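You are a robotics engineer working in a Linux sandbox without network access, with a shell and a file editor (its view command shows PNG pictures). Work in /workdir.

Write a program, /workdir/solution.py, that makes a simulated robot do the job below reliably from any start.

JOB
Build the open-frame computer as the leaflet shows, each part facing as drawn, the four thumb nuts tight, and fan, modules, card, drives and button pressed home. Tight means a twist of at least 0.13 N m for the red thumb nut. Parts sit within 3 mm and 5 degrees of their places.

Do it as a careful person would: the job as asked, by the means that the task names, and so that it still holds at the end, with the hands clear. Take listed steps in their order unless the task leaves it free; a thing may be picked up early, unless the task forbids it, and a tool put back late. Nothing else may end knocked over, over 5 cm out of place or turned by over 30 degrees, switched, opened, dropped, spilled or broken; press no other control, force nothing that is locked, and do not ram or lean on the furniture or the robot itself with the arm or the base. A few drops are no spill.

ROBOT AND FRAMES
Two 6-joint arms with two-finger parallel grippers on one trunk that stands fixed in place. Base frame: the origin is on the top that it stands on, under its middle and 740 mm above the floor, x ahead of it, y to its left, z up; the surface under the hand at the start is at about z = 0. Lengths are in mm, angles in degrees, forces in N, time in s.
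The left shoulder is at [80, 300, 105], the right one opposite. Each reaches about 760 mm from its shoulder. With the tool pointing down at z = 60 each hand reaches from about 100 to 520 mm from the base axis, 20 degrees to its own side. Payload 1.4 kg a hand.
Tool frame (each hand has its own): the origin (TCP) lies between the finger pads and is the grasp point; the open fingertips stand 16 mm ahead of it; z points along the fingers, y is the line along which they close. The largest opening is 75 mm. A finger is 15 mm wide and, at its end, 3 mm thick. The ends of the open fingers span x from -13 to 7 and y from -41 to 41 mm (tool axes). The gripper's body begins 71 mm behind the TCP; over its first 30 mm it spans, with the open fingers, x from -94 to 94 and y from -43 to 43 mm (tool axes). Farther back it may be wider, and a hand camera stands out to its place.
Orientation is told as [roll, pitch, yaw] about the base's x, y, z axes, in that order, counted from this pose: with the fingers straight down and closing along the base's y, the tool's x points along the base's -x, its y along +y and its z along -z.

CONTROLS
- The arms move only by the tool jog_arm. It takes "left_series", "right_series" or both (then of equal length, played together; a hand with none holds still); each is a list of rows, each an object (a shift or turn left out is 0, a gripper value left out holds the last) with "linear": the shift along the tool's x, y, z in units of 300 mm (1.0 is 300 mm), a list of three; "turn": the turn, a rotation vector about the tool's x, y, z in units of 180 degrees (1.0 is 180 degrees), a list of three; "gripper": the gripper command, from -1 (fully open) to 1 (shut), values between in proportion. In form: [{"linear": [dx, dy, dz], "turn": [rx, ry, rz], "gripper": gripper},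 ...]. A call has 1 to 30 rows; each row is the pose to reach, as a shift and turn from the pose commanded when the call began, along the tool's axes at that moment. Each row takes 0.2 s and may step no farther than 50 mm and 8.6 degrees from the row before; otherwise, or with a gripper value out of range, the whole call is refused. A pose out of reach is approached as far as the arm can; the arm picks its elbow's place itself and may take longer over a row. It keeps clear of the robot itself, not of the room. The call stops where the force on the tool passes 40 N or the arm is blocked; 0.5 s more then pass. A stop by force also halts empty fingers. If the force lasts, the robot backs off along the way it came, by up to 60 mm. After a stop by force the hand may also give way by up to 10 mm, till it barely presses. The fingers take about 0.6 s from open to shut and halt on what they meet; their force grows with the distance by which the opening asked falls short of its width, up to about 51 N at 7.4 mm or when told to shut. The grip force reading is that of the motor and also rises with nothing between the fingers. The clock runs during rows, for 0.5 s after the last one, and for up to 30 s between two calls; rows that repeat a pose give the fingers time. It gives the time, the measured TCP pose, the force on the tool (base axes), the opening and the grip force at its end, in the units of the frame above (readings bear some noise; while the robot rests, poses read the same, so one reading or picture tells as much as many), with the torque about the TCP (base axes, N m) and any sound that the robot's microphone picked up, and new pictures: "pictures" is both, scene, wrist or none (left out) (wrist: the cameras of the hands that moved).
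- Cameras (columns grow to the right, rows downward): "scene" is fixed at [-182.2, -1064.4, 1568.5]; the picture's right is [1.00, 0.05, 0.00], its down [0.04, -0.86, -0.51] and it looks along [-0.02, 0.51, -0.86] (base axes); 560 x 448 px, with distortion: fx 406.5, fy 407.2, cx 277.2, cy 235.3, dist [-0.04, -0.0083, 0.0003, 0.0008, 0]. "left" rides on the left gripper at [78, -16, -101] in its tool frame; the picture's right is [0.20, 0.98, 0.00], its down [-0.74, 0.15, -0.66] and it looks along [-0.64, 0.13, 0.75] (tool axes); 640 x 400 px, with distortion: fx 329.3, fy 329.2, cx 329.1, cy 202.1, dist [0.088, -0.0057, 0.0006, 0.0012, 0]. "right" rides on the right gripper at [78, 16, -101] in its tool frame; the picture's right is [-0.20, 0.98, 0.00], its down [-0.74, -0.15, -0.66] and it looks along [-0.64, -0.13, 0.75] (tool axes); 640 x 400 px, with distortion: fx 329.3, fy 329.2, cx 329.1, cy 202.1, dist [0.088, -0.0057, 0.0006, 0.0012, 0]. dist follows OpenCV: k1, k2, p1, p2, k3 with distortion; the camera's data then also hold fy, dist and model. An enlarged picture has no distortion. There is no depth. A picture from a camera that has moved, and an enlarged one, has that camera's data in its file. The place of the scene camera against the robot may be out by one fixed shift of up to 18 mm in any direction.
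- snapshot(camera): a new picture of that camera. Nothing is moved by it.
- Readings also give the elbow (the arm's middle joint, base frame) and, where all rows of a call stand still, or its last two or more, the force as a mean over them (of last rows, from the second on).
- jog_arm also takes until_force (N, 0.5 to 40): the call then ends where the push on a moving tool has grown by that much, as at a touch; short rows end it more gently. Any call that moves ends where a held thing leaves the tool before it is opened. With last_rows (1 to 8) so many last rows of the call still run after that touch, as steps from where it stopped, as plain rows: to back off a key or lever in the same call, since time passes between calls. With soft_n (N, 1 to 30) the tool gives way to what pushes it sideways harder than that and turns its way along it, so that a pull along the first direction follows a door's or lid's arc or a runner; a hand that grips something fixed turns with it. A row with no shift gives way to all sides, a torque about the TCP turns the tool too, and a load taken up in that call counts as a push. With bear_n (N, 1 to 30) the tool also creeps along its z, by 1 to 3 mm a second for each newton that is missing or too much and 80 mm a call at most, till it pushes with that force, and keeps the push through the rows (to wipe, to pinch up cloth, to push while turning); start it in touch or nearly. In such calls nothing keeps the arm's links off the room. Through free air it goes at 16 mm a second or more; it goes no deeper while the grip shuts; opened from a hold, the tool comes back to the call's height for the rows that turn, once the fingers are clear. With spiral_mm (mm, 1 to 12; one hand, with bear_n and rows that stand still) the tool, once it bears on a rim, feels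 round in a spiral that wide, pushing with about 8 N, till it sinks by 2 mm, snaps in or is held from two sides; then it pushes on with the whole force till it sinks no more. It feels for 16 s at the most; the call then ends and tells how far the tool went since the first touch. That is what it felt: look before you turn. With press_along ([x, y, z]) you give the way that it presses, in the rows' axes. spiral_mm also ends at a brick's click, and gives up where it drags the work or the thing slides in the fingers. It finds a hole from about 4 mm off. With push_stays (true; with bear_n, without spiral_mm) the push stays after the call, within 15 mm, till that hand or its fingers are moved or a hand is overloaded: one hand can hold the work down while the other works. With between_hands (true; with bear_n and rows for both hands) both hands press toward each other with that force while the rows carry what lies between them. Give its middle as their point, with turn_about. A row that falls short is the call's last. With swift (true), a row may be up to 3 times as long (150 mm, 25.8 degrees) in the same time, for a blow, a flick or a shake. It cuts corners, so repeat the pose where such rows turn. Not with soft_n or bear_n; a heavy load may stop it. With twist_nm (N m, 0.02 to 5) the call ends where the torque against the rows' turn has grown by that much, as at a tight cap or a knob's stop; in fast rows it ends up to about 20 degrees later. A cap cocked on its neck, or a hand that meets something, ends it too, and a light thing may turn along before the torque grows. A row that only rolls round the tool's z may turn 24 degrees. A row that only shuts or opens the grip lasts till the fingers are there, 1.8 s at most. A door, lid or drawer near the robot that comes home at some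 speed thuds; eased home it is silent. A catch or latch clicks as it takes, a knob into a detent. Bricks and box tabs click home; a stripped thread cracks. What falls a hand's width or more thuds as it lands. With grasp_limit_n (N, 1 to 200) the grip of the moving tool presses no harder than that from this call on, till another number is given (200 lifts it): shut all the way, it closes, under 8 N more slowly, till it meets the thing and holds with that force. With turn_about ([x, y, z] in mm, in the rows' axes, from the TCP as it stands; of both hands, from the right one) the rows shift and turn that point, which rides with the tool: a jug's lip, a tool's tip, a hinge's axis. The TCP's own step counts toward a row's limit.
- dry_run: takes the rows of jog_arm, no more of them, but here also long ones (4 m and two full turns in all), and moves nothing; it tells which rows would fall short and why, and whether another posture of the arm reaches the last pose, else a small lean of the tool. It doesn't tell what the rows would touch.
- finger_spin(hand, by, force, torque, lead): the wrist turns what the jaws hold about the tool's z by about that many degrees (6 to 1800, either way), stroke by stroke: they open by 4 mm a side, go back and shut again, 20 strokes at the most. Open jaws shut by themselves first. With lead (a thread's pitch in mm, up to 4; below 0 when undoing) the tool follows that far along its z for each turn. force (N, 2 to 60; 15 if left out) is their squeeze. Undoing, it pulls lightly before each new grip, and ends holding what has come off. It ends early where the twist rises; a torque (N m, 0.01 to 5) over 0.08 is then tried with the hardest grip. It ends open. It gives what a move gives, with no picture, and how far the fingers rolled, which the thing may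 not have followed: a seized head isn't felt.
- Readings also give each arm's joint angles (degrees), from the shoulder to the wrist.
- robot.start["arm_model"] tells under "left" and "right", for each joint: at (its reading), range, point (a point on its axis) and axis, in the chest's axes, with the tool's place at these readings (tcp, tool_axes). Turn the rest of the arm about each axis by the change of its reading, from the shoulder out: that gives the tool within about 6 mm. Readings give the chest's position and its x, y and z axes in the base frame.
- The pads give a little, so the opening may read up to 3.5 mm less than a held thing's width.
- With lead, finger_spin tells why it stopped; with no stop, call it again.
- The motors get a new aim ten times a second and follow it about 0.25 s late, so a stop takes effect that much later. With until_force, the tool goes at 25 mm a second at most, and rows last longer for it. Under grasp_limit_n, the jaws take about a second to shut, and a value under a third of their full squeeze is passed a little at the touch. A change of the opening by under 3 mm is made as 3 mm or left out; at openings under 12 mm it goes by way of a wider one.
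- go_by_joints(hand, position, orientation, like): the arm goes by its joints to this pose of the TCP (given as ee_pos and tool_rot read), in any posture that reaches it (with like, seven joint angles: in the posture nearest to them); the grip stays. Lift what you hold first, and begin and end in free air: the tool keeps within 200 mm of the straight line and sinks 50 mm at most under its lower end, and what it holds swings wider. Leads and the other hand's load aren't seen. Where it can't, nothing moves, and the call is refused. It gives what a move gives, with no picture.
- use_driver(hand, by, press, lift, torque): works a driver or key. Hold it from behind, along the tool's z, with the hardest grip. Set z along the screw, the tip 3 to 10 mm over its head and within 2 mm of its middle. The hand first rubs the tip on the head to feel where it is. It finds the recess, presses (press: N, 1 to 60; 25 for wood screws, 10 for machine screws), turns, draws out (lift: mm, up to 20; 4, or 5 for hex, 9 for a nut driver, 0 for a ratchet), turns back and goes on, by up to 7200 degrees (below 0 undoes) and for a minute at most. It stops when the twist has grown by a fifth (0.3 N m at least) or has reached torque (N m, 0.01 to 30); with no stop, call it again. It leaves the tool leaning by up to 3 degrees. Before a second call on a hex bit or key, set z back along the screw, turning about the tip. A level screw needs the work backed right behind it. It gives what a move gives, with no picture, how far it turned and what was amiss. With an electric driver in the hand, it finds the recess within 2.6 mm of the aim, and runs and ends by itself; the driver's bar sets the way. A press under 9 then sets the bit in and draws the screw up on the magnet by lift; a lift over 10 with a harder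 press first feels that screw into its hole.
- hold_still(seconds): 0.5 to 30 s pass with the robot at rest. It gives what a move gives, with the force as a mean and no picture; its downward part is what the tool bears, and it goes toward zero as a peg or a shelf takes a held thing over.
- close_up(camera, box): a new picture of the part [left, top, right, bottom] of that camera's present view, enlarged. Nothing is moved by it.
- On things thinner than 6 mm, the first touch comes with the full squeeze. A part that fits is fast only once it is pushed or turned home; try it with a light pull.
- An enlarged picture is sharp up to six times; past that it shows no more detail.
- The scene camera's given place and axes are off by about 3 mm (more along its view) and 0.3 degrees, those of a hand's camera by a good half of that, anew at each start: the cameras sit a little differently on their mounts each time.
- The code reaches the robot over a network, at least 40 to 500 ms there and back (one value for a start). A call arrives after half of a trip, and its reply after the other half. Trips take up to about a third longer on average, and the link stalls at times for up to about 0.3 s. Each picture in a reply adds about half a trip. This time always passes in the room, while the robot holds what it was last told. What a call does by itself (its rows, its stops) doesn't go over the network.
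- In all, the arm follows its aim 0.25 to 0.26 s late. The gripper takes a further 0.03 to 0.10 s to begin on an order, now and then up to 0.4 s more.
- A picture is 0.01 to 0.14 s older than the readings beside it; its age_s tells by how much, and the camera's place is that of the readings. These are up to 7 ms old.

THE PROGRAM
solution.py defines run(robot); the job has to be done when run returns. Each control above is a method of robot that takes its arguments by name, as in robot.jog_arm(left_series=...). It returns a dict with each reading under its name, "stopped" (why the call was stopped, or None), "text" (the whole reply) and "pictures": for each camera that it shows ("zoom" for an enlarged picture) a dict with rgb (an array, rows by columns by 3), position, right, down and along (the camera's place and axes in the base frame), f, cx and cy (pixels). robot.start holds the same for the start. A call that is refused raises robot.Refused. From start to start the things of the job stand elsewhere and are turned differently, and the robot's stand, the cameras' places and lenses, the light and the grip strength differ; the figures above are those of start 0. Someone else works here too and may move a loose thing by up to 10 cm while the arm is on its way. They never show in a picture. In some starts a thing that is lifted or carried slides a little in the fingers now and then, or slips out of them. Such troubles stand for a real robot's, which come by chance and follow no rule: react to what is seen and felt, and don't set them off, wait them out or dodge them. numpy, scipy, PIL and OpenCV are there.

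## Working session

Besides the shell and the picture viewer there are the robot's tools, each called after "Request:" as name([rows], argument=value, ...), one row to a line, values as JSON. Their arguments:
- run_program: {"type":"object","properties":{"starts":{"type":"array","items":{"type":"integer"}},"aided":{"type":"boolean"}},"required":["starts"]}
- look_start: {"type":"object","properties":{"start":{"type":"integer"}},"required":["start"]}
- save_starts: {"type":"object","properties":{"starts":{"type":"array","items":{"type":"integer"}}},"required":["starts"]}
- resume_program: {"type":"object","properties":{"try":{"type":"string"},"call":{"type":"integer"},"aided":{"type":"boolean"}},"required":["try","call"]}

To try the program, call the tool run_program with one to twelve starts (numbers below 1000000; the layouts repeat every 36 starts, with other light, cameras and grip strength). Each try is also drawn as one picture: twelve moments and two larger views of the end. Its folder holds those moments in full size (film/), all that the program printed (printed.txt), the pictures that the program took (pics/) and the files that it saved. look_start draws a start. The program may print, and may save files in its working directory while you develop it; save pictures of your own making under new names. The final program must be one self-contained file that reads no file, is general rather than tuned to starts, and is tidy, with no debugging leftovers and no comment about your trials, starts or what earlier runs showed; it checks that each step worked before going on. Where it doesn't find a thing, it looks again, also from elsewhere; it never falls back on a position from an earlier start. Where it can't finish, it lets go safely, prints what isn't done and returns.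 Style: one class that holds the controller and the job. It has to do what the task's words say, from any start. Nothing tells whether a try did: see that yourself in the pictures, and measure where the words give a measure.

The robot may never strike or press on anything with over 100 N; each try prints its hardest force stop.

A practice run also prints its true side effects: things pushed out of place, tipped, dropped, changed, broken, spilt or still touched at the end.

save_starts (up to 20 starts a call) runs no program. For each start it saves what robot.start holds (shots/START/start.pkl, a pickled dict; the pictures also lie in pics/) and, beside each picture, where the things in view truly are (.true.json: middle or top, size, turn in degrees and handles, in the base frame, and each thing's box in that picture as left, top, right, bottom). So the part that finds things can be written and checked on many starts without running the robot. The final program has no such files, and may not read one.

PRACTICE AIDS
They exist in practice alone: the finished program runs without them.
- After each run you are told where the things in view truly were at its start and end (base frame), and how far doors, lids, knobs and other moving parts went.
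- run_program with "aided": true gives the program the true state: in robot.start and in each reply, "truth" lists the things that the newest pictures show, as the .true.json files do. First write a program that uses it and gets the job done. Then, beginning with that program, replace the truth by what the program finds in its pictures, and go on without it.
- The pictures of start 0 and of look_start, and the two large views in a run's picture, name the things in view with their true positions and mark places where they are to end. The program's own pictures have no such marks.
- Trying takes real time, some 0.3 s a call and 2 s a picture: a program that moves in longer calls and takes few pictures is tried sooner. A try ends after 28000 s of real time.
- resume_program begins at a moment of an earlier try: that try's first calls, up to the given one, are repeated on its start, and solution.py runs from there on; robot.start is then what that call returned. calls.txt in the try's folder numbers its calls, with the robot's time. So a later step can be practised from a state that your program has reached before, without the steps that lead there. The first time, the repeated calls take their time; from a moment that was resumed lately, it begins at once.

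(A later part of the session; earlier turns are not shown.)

Request:
run_program(starts=[173,175,178,179,180,194,204])

```text
start 173: the program ran to its end; ended at 2597 s after 1653 calls; force stops 0; side effects: none; picture: runs/062_start173/film.png
truly, at the start (base frame, mm): open frame middle [313.0, 140.0, 23.0], turned -90.0 degrees; green motherboard middle [283.0, 444.0, 36.0], turned -91.0 degrees; cpu chip middle [267.0, -89.0, 16.0], turned -120.0 degrees; heat sink middle [505.0, -249.0, 18.0], turned -158.0 degrees; red thumb nut middle [465.0, -85.0, 10.0], turned 30.0 degrees; heat sink fan middle [107.0, 496.0, 8.0], turned 109.0 degrees; ram module middle [474.0, 425.0, 21.0], turned -79.0 degrees; ram module middle [511.0, 432.0, 21.0], turned -79.0 degrees; graphics card middle [329.0, -359.0, 42.0], turned -96.0 degrees; solid-state drive middle [422.0, 619.0, 54.0], turned -100.0 degrees; solid-state drive middle [428.0, 659.0, 54.0], turned -100.0 degrees; start button middle [398.0, -256.0, 12.0], turned -11.0 degrees; card stand middle [332.0, -360.0, 8.0], turned -96.0 degrees; module stand middle [493.0, 428.0, 5.0], turned -79.0 degrees; chip stand middle [267.0, -89.0, 7.0], turned -120.0 degrees; computer leaflet middle [612.0, 97.0, 133.0], turned -90.0 degrees
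truly, at the end (base frame, mm): open frame middle [313.0, 140.0, 23.0], turned -90.0 degrees; green motherboard middle [313.0, 192.0, 48.0], turned -90.0 degrees; white spacer middle [390.0, 98.0, 24.0], turned -82.0 degrees; heat sink middle [320.0, 170.0, 59.0], turned -90.0 degrees; red thumb nut middle [321.0, 115.0, 58.0], turned -47.0 degrees; red thumb nut middle [390.0, 98.0, 44.0], turned 155.0 degrees; heat sink fan middle [320.0, 170.0, 79.0], turned 0.0 degrees; ram module middle [251.0, 176.0, 51.0], turned -90.0 degrees; ram module middle [271.0, 176.0, 51.0], turned -90.0 degrees; graphics card middle [323.0, 261.0, 72.0], turned -90.0 degrees; solid-state drive middle [353.0, 47.0, 66.0], turned -90.0 degrees; solid-state drive middle [353.0, 7.0, 66.0], turned -90.0 degrees; start button middle [258.0, 27.0, 30.0], turned 66.0 degrees; motherboard rest middle [283.0, 444.0, 10.0], turned -91.0 degrees; card stand middle [332.0, -360.0, 8.0], turned -96.0 degrees; drive stand middle [426.0, 641.0, 11.0], turned -100.0 degrees
chip: the fingers missed it
The computer is built.

start 175: the program ran to its end; ended at 2869 s after 1566 calls; force stops 0; side effects: none; picture: runs/062_start175/film.png
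truly, at the start (base frame, mm): open frame middle [313.0, 40.0, 23.0], turned -89.0 degrees; green motherboard middle [305.0, 329.0, 36.0], turned -90.0 degrees; white spacer middle [409.0, -192.0, 8.0], turned 73.0 degrees; heat sink middle [543.0, -244.0, 18.0], turned -3.0 degrees; red thumb nut middle [467.0, -119.0, 10.0], turned 85.0 degrees; heat sink fan middle [26.0, 124.0, 8.0], turned -161.0 degrees; ram module middle [481.0, 340.0, 21.0], turned -107.0 degrees; ram module middle [517.0, 329.0, 21.0], turned -107.0 degrees; graphics card middle [405.0, -365.0, 42.0], turned -83.0 degrees; solid-state drive middle [458.0, 496.0, 54.0], turned -61.0 degrees; solid-state drive middle [438.0, 531.0, 54.0], turned -61.0 degrees; card stand middle [408.0, -366.0, 8.0], turned -83.0 degrees; module stand middle [499.0, 335.0, 5.0], turned -107.0 degrees; drive stand middle [448.0, 513.0, 11.0], turned -61.0 degrees; computer leaflet middle [620.0, 19.0, 133.0], turned -89.0 degrees
truly, at the end (base frame, mm): open frame middle [313.0, 40.0, 23.0], turned -89.0 degrees; green motherboard middle [312.0, 92.0, 48.0], turned -89.0 degrees; white spacer middle [390.0, -1.0, 24.0], turned 70.0 degrees; heat sink middle [321.0, 70.0, 59.0], turned 91.0 degrees; red thumb nut middle [391.0, -1.0, 44.0], turned -38.0 degrees; red thumb nut middle [321.0, 16.0, 58.0], turned -107.0 degrees; heat sink fan middle [321.0, 70.0, 79.0], turned -89.0 degrees; graphics card middle [322.0, 162.0, 72.0], turned -89.0 degrees; solid-state drive middle [354.0, -53.0, 66.0], turned -89.0 degrees; solid-state drive middle [355.0, -93.0, 66.0], turned -89.0 degrees; motherboard rest middle [305.0, 329.0, 10.0], turned -91.0 degrees; card stand middle [409.0, -366.0, 8.0], turned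 -83.0 degrees; drive stand middle [448.0, 513.0, 11.0], turned -61.0 degrees; chip stand middle [238.0, -184.0, 7.0], turned -122.0 degrees; module stand middle [497.0, 335.0, 5.0], turned -107.0 degrees
button: it is not where it was seen
The computer is built.

start 178: the program ran to its end; ended at 2589 s after 1675 calls; force stops 0; side effects: none; picture: runs/062_start178/film.png
truly, at the start (base frame, mm): open frame middle [319.0, 151.0, 23.0], turned -85.0 degrees; green motherboard middle [284.0, 451.0, 36.0], turned -87.0 degrees; white spacer middle [531.0, -265.0, 8.0], turned -122.0 degrees; cpu chip middle [447.0, -78.0, 16.0], turned -120.0 degrees; heat sink middle [307.0, -193.0, 18.0], turned 77.0 degrees; red thumb nut middle [426.0, -194.0, 10.0], turned -165.0 degrees; heat sink fan middle [178.0, 625.0, 8.0], turned 169.0 degrees; ram module middle [471.0, 424.0, 21.0], turned -93.0 degrees; ram module middle [509.0, 422.0, 21.0], turned -93.0 degrees; graphics card middle [219.0, -325.0, 42.0], turned -76.0 degrees; solid-state drive middle [407.0, 638.0, 54.0], turned -54.0 degrees; solid-state drive middle [384.0, 670.0, 54.0], turned -54.0 degrees; start button middle [478.0, 155.0, 12.0], turned -144.0 degrees; module stand middle [490.0, 423.0, 5.0], turned -93.0 degrees; card stand middle [222.0, -326.0, 8.0], turned -76.0 degrees; chip stand middle [447.0, -78.0, 7.0], turned -120.0 degrees
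truly, at the end (base frame, mm): open frame middle [318.0, 151.0, 23.0], turned -85.0 degrees; green motherboard middle [313.0, 203.0, 48.0], turned -85.0 degrees; white spacer middle [245.0, 103.0, 24.0], turned -18.0 degrees; white spacer middle [398.0, 116.0, 24.0], turned -62.0 degrees; heat sink middle [323.0, 182.0, 59.0], turned 94.0 degrees; red thumb nut middle [399.0, 116.0, 44.0], turned 162.0 degrees; red thumb nut middle [328.0, 127.0, 58.0], turned -152.0 degrees; heat sink fan middle [323.0, 182.0, 79.0], turned 94.0 degrees; ram module middle [253.0, 182.0, 51.0], turned -85.0 degrees; ram module middle [273.0, 183.0, 51.0], turned -85.0 degrees; graphics card middle [318.0, 273.0, 72.0], turned -85.0 degrees; solid-state drive middle [366.0, 62.0, 66.0], turned -85.0 degrees; solid-state drive middle [369.0, 22.0, 66.0], turned -85.0 degrees; start button middle [273.0, 34.0, 30.0], turned -162.0 degrees; motherboard rest middle [284.0, 451.0, 10.0], turned -87.0 degrees; card stand middle [222.0, -326.0, 8.0], turned -76.0 degrees
fan: it slipped out of the fingers
The computer is built.

start 179: the program ran to its end; ended at 2790 s after 1715 calls; force stops 0; side effects: none; picture: runs/062_start179/film.png
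truly, at the start (base frame, mm): open frame middle [318.0, 244.0, 23.0], turned -93.0 degrees; green motherboard middle [319.0, 553.0, 36.0], turned -90.0 degrees; heat sink middle [480.0, -102.0, 18.0], turned -18.0 degrees; red thumb nut middle [466.0, 196.0, 10.0], turned 83.0 degrees; heat sink fan middle [162.0, 740.0, 8.0], turned 2.0 degrees; ram module middle [444.0, 557.0, 21.0], turned -90.0 degrees; ram module middle [482.0, 557.0, 21.0], turned -90.0 degrees; graphics card middle [317.0, -188.0, 42.0], turned -80.0 degrees; solid-state drive middle [464.0, 705.0, 54.0], turned -88.0 degrees; solid-state drive middle [463.0, 745.0, 54.0], turned -88.0 degrees; card stand middle [320.0, -189.0, 8.0], turned -80.0 degrees; computer leaflet middle [617.0, 333.0, 133.0], turned -90.0 degrees; module stand middle [463.0, 557.0, 5.0], turned -90.0 degrees; drive stand middle [464.0, 725.0, 11.0], turned -88.0 degrees
truly, at the end (base frame, mm): open frame middle [318.0, 245.0, 23.0], turned -93.0 degrees; green motherboard middle [320.0, 296.0, 48.0], turned -93.0 degrees; cpu chip middle [328.0, 274.0, 39.0], turned -93.0 degrees; heat sink middle [328.0, 274.0, 59.0], turned 87.0 degrees; red thumb nut middle [392.0, 199.0, 44.0], turned 48.0 degrees; red thumb nut middle [324.0, 219.0, 58.0], turned -76.0 degrees; heat sink fan middle [328.0, 274.0, 79.0], turned -93.0 degrees; ram module middle [258.0, 283.0, 51.0], turned -93.0 degrees; ram module middle [278.0, 282.0, 51.0], turned -93.0 degrees; graphics card middle [335.0, 364.0, 72.0], turned -93.0 degrees; solid-state drive middle [353.0, 150.0, 66.0], turned -93.0 degrees; solid-state drive middle [351.0, 110.0, 66.0], turned -93.0 degrees; motherboard rest middle [319.0, 553.0, 10.0], turned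 -90.0 degrees; module stand middle [471.0, 563.0, 5.0], turned -90.0 degrees; card stand middle [322.0, -197.0, 8.0], turned -80.0 degrees; drive stand middle [463.0, 729.0, 11.0], turned -81.0 degrees
spacer: it is not where it was seen
The computer is built.

start 180: the program ran to its end; ended at 2671 s after 1690 calls; force stops 0; side effects: none; picture: runs/062_start180/film.png
truly, at the start (base frame, mm): open frame middle [342.0, -252.0, 23.0], turned -88.0 degrees; green motherboard middle [292.0, 39.0, 36.0], turned -90.0 degrees; white spacer middle [194.0, -620.0, 8.0], turned -143.0 degrees; cpu chip middle [336.0, -502.0, 16.0], turned -59.0 degrees; heat sink middle [328.0, -620.0, 18.0], turned -84.0 degrees; red thumb nut middle [473.0, -615.0, 10.0], turned -132.0 degrees; red thumb nut middle [432.0, -557.0, 10.0], turned -86.0 degrees; ram module middle [528.0, 7.0, 21.0], turned -65.0 degrees; ram module middle [562.0, 24.0, 21.0], turned -65.0 degrees; graphics card middle [185.0, -756.0, 42.0], turned -68.0 degrees; solid-state drive middle [425.0, 202.0, 54.0], turned -104.0 degrees; solid-state drive middle [435.0, 241.0, 54.0], turned -104.0 degrees; start button middle [134.0, -496.0, 12.0], turned -113.0 degrees; drive stand middle [430.0, 222.0, 11.0], turned -104.0 degrees; card stand middle [189.0, -757.0, 8.0], turned -68.0 degrees; chip stand middle [336.0, -502.0, 7.0], turned -59.0 degrees
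truly, at the end (base frame, mm): open frame middle [342.0, -252.0, 23.0], turned -88.0 degrees; green motherboard middle [340.0, -200.0, 48.0], turned -88.0 degrees; white spacer middle [266.0, -297.0, 24.0], turned -77.0 degrees; white spacer middle [260.0, -109.0, 24.0], turned -109.0 degrees; heat sink middle [348.0, -222.0, 59.0], turned 92.0 degrees; red thumb nut middle [346.0, -166.0, 58.0], turned -139.0 degrees; red thumb nut middle [260.0, -109.0, 44.0], turned 108.0 degrees; red thumb nut middle [421.0, -291.0, 44.0], turned -105.0 degrees; red thumb nut middle [350.0, -276.0, 58.0], turned 116.0 degrees; heat sink fan middle [348.0, -222.0, 79.0], turned -88.0 degrees; ram module middle [298.0, -217.0, 51.0], turned -88.0 degrees; ram module middle [277.0, -218.0, 51.0], turned -88.0 degrees; graphics card middle [348.0, -130.0, 72.0], turned -88.0 degrees; solid-state drive middle [385.0, -343.0, 66.0], turned -88.0 degrees; solid-state drive middle [387.0, -383.0, 66.0], turned -88.0 degrees; start button middle [291.0, -367.0, 30.0], turned -44.0 degrees
spacer: it is not where it was seen
The computer is built.

start 194: the program ran to its end; ended at 2702 s after 1812 calls; force stops 0; side effects: none; picture: runs/062_start194/film.png
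truly, at the start (base frame, mm): open frame middle [300.0, -124.0, 23.0], turned -16.0 degrees; green motherboard middle [280.0, 140.0, 36.0], turned -92.0 degrees; white spacer middle [519.0, -491.0, 8.0], turned 45.0 degrees; white spacer middle [371.0, -367.0, 8.0], turned 149.0 degrees; cpu chip middle [300.0, -371.0, 16.0], turned -96.0 degrees; heat sink middle [379.0, -505.0, 18.0], turned -70.0 degrees; red thumb nut middle [456.0, -297.0, 10.0], turned 120.0 degrees; red thumb nut middle [438.0, -368.0, 10.0], turned 68.0 degrees; ram module middle [518.0, 127.0, 21.0], turned -57.0 degrees; ram module middle [549.0, 148.0, 21.0], turned -57.0 degrees; graphics card middle [311.0, -639.0, 42.0], turned -90.0 degrees; solid-state drive middle [363.0, 315.0, 54.0], turned -115.0 degrees; solid-state drive middle [380.0, 351.0, 54.0], turned -115.0 degrees; drive stand middle [371.0, 333.0, 11.0], turned -115.0 degrees; chip stand middle [300.0, -371.0, 7.0], turned -96.0 degrees; computer leaflet middle [625.0, -222.0, 133.0], turned -90.0 degrees
truly, at the end (base frame, mm): open frame middle [299.0, -124.0, 23.0], turned -16.0 degrees; green motherboard middle [249.0, -111.0, 48.0], turned -16.0 degrees; white spacer middle [318.0, -210.0, 24.0], turned 52.0 degrees; white spacer middle [360.0, -62.0, 24.0], turned -121.0 degrees; heat sink middle [272.0, -110.0, 59.0], turned -16.0 degrees; red thumb nut middle [325.0, -124.0, 58.0], turned 143.0 degrees; red thumb nut middle [360.0, -62.0, 44.0], turned -40.0 degrees; red thumb nut middle [219.0, -94.0, 58.0], turned 116.0 degrees; heat sink fan middle [272.0, -110.0, 79.0], turned 164.0 degrees; ram module middle [247.0, -175.0, 51.0], turned -16.0 degrees; ram module middle [253.0, -156.0, 51.0],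 turned -16.0 degrees; graphics card middle [186.0, -81.0, 72.0], turned -16.0 degrees; solid-state drive middle [399.0, -111.0, 66.0], turned -16.0 degrees; solid-state drive middle [437.0, -121.0, 67.0], turned -16.0 degrees; start button middle [393.0, -208.0, 30.0], turned -53.0 degrees; chip stand middle [300.0, -371.0, 7.0], turned -96.0 degrees
card: it does not snap in
The computer is built.

start 204: the program ran to its end; ended at 2952 s after 1691 calls; force stops 0; side effects: none; picture: runs/062_start204/film.png
truly, at the start (base frame, mm): open frame middle [292.0, 157.0, 23.0], turned -89.0 degrees; green motherboard middle [303.0, 445.0, 36.0], turned -90.0 degrees; heat sink middle [315.0, -212.0, 18.0], turned -88.0 degrees; red thumb nut middle [433.0, 104.0, 10.0], turned -19.0 degrees; heat sink fan middle [167.0, 610.0, 8.0], turned -93.0 degrees; ram module middle [444.0, 440.0, 21.0], turned -78.0 degrees; ram module middle [481.0, 449.0, 21.0], turned -78.0 degrees; graphics card middle [302.0, -336.0, 42.0], turned -76.0 degrees; solid-state drive middle [418.0, 633.0, 54.0], turned -104.0 degrees; solid-state drive middle [428.0, 672.0, 54.0], turned -104.0 degrees; start button middle [452.0, -306.0, 12.0], turned 116.0 degrees; card stand middle [305.0, -337.0, 8.0], turned -76.0 degrees; module stand middle [463.0, 445.0, 5.0], turned -78.0 degrees; chip stand middle [416.0, -68.0, 7.0], turned -68.0 degrees; computer leaflet middle [611.0, 113.0, 133.0], turned -89.0 degrees; drive stand middle [423.0, 652.0, 11.0], turned -104.0 degrees
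truly, at the end (base frame, mm): open frame middle [290.0, 157.0, 23.0], turned -89.0 degrees; green motherboard middle [288.0, 208.0, 48.0], turned -89.0 degrees; white spacer middle [368.0, 117.0, 24.0], turned -138.0 degrees; heat sink middle [297.0, 187.0, 59.0], turned -89.0 degrees; red thumb nut middle [298.0, 132.0, 58.0], turned 117.0 degrees; red thumb nut middle [368.0, 117.0, 44.0], turned 0.0 degrees; ram module middle [227.0, 191.0, 51.0], turned -89.0 degrees; ram module middle [247.0, 191.0, 52.0], turned -89.0 degrees; graphics card middle [298.0, 278.0, 72.0], turned -88.0 degrees; solid-state drive middle [333.0, 65.0, 66.0], turned -89.0 degrees; solid-state drive middle [334.0, 25.0, 66.0], turned -89.0 degrees; motherboard rest middle [303.0, 445.0, 10.0], turned -90.0 degrees; card stand middle [305.0, -337.0, 8.0], turned -76.0 degrees; module stand middle [464.0, 445.0, 5.0], turned -78.0 degrees; drive stand middle [429.0, 658.0, 11.0], turned -90.0 degrees
The computer is built.
```

```bash
cd /workdir && cmp solution.py dev/fallback_062.py && echo same && wc -l solution.py && python -c "import ast;ast.parse(open('solution.py').read());print('parses')" && ls runs | tail -15 && cat lastpics.py | head -40
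```

```text
same
2410 solution.py
parses
059_start165
059_start168
059_start169
059_start170
059_start171
059_start172
061_start126
062_start173
062_start175
062_start178
062_start179
062_start180
062_start194
062_start204
rep
"""lastpics.py PREFIX: the last wide hand-camera pictures of each run"""
import sys,glob,json,cv2,numpy as np
rows=[]
for d in sorted(glob.glob('/workdir/runs/'+sys.argv[1]+'*')):
    f=sorted([x for x in glob.glob(d+'/pics/*.png') if 'zoom' not in x and 'scene' not in x],key=lambda f:int(f.split('/')[-1].split('_')[0]))[-2:]
    im=[cv2.imread(x)[::-1,::-1].copy() for x in f]
    for i in im: cv2.putText(i,d.split('start')[1],(5,25),0,.8,(0,255,255),2)
    rows.append(np.hstack(im))
rows+= [rows[0]*0]*(len(rows)%2)
M=np.vstack([np.hstack(rows[i:i+2]) for i in range(0,len(rows),2)])
cv2.imwrite('/tmp/m.png',cv2.resize((255*(M/255)**.8).astype(np.uint8),None,fx=.7,fy=.7,interpolation=cv2.INTER_AREA))
```

```bash
cd /workdir && for d in runs/062_start*; do echo "== $d"; ls $d | head -20; tail -n 6 $d/printed.txt; done
```

```text
== runs/062_start173
calls.txt
film
film.png
pics
printed.txt
solution.py
chip: the fingers missed it
The computer is built.
== runs/062_start175
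calls.txt
film
film.png
pics
printed.txt
solution.py
button: it is not where it was seen
The computer is built.
== runs/062_start178
calls.txt
film
film.png
pics
printed.txt
solution.py
fan: it slipped out of the fingers
The computer is built.
== runs/062_start179
calls.txt
film
film.png
pics
printed.txt
solution.py
spacer: it is not where it was seen
The computer is built.
== runs/062_start180
calls.txt
film
film.png
pics
printed.txt
solution.py
spacer: it is not where it was seen
The computer is built.
== runs/062_start194
calls.txt
film
film.png
pics
printed.txt
solution.py
card: it does not snap in
The computer is built.
== runs/062_start204
calls.txt
film
film.png
pics
printed.txt
solution.py
The computer is built.
```

```bash
cd /workdir && python lastpics.py 062 && for d in runs/062_start*; do cmp $d/solution.py solution.py && echo "$d same"; done; python -c "
import cv2;print(cv2.imread('/tmp/m.png').shape, cv2.imread('runs/062_start204/film.png').shape)"
```

```text
runs/062_start173 same
runs/062_start175 same
runs/062_start178 same
runs/062_start179 same
runs/062_start180 same
runs/062_start194 same
runs/062_start204 same
(1120, 1792, 3) (1000, 1280, 3)
```

View /workdir/runs/062_start204/film.png

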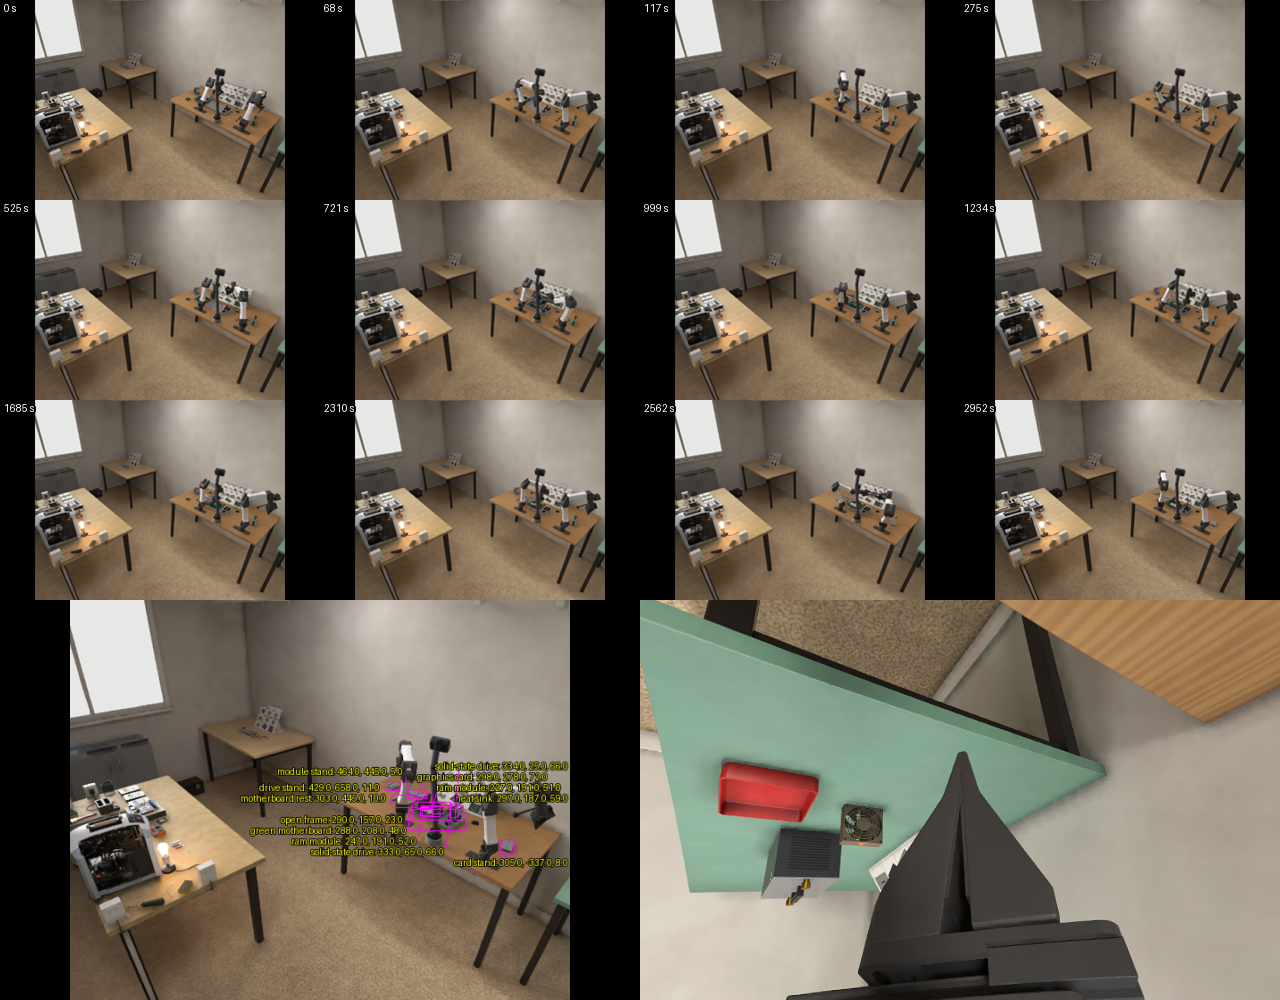

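View /tmp/m.png

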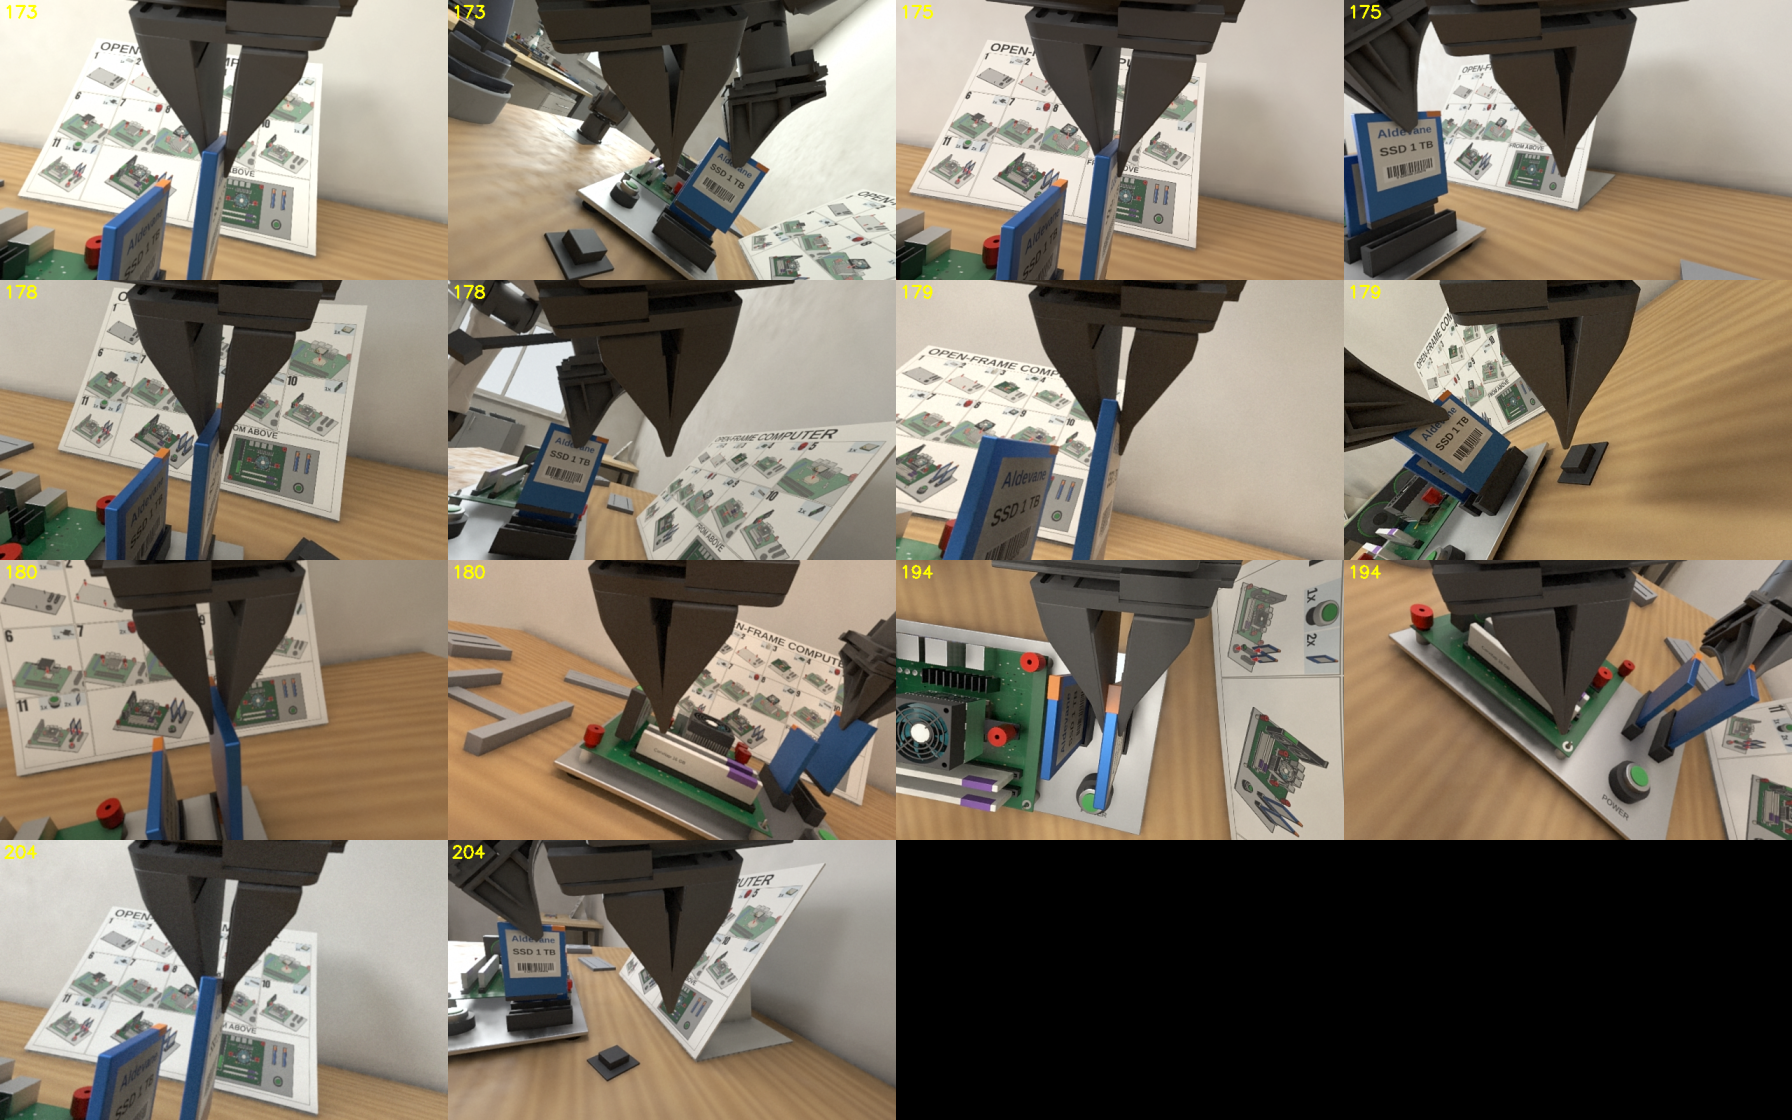

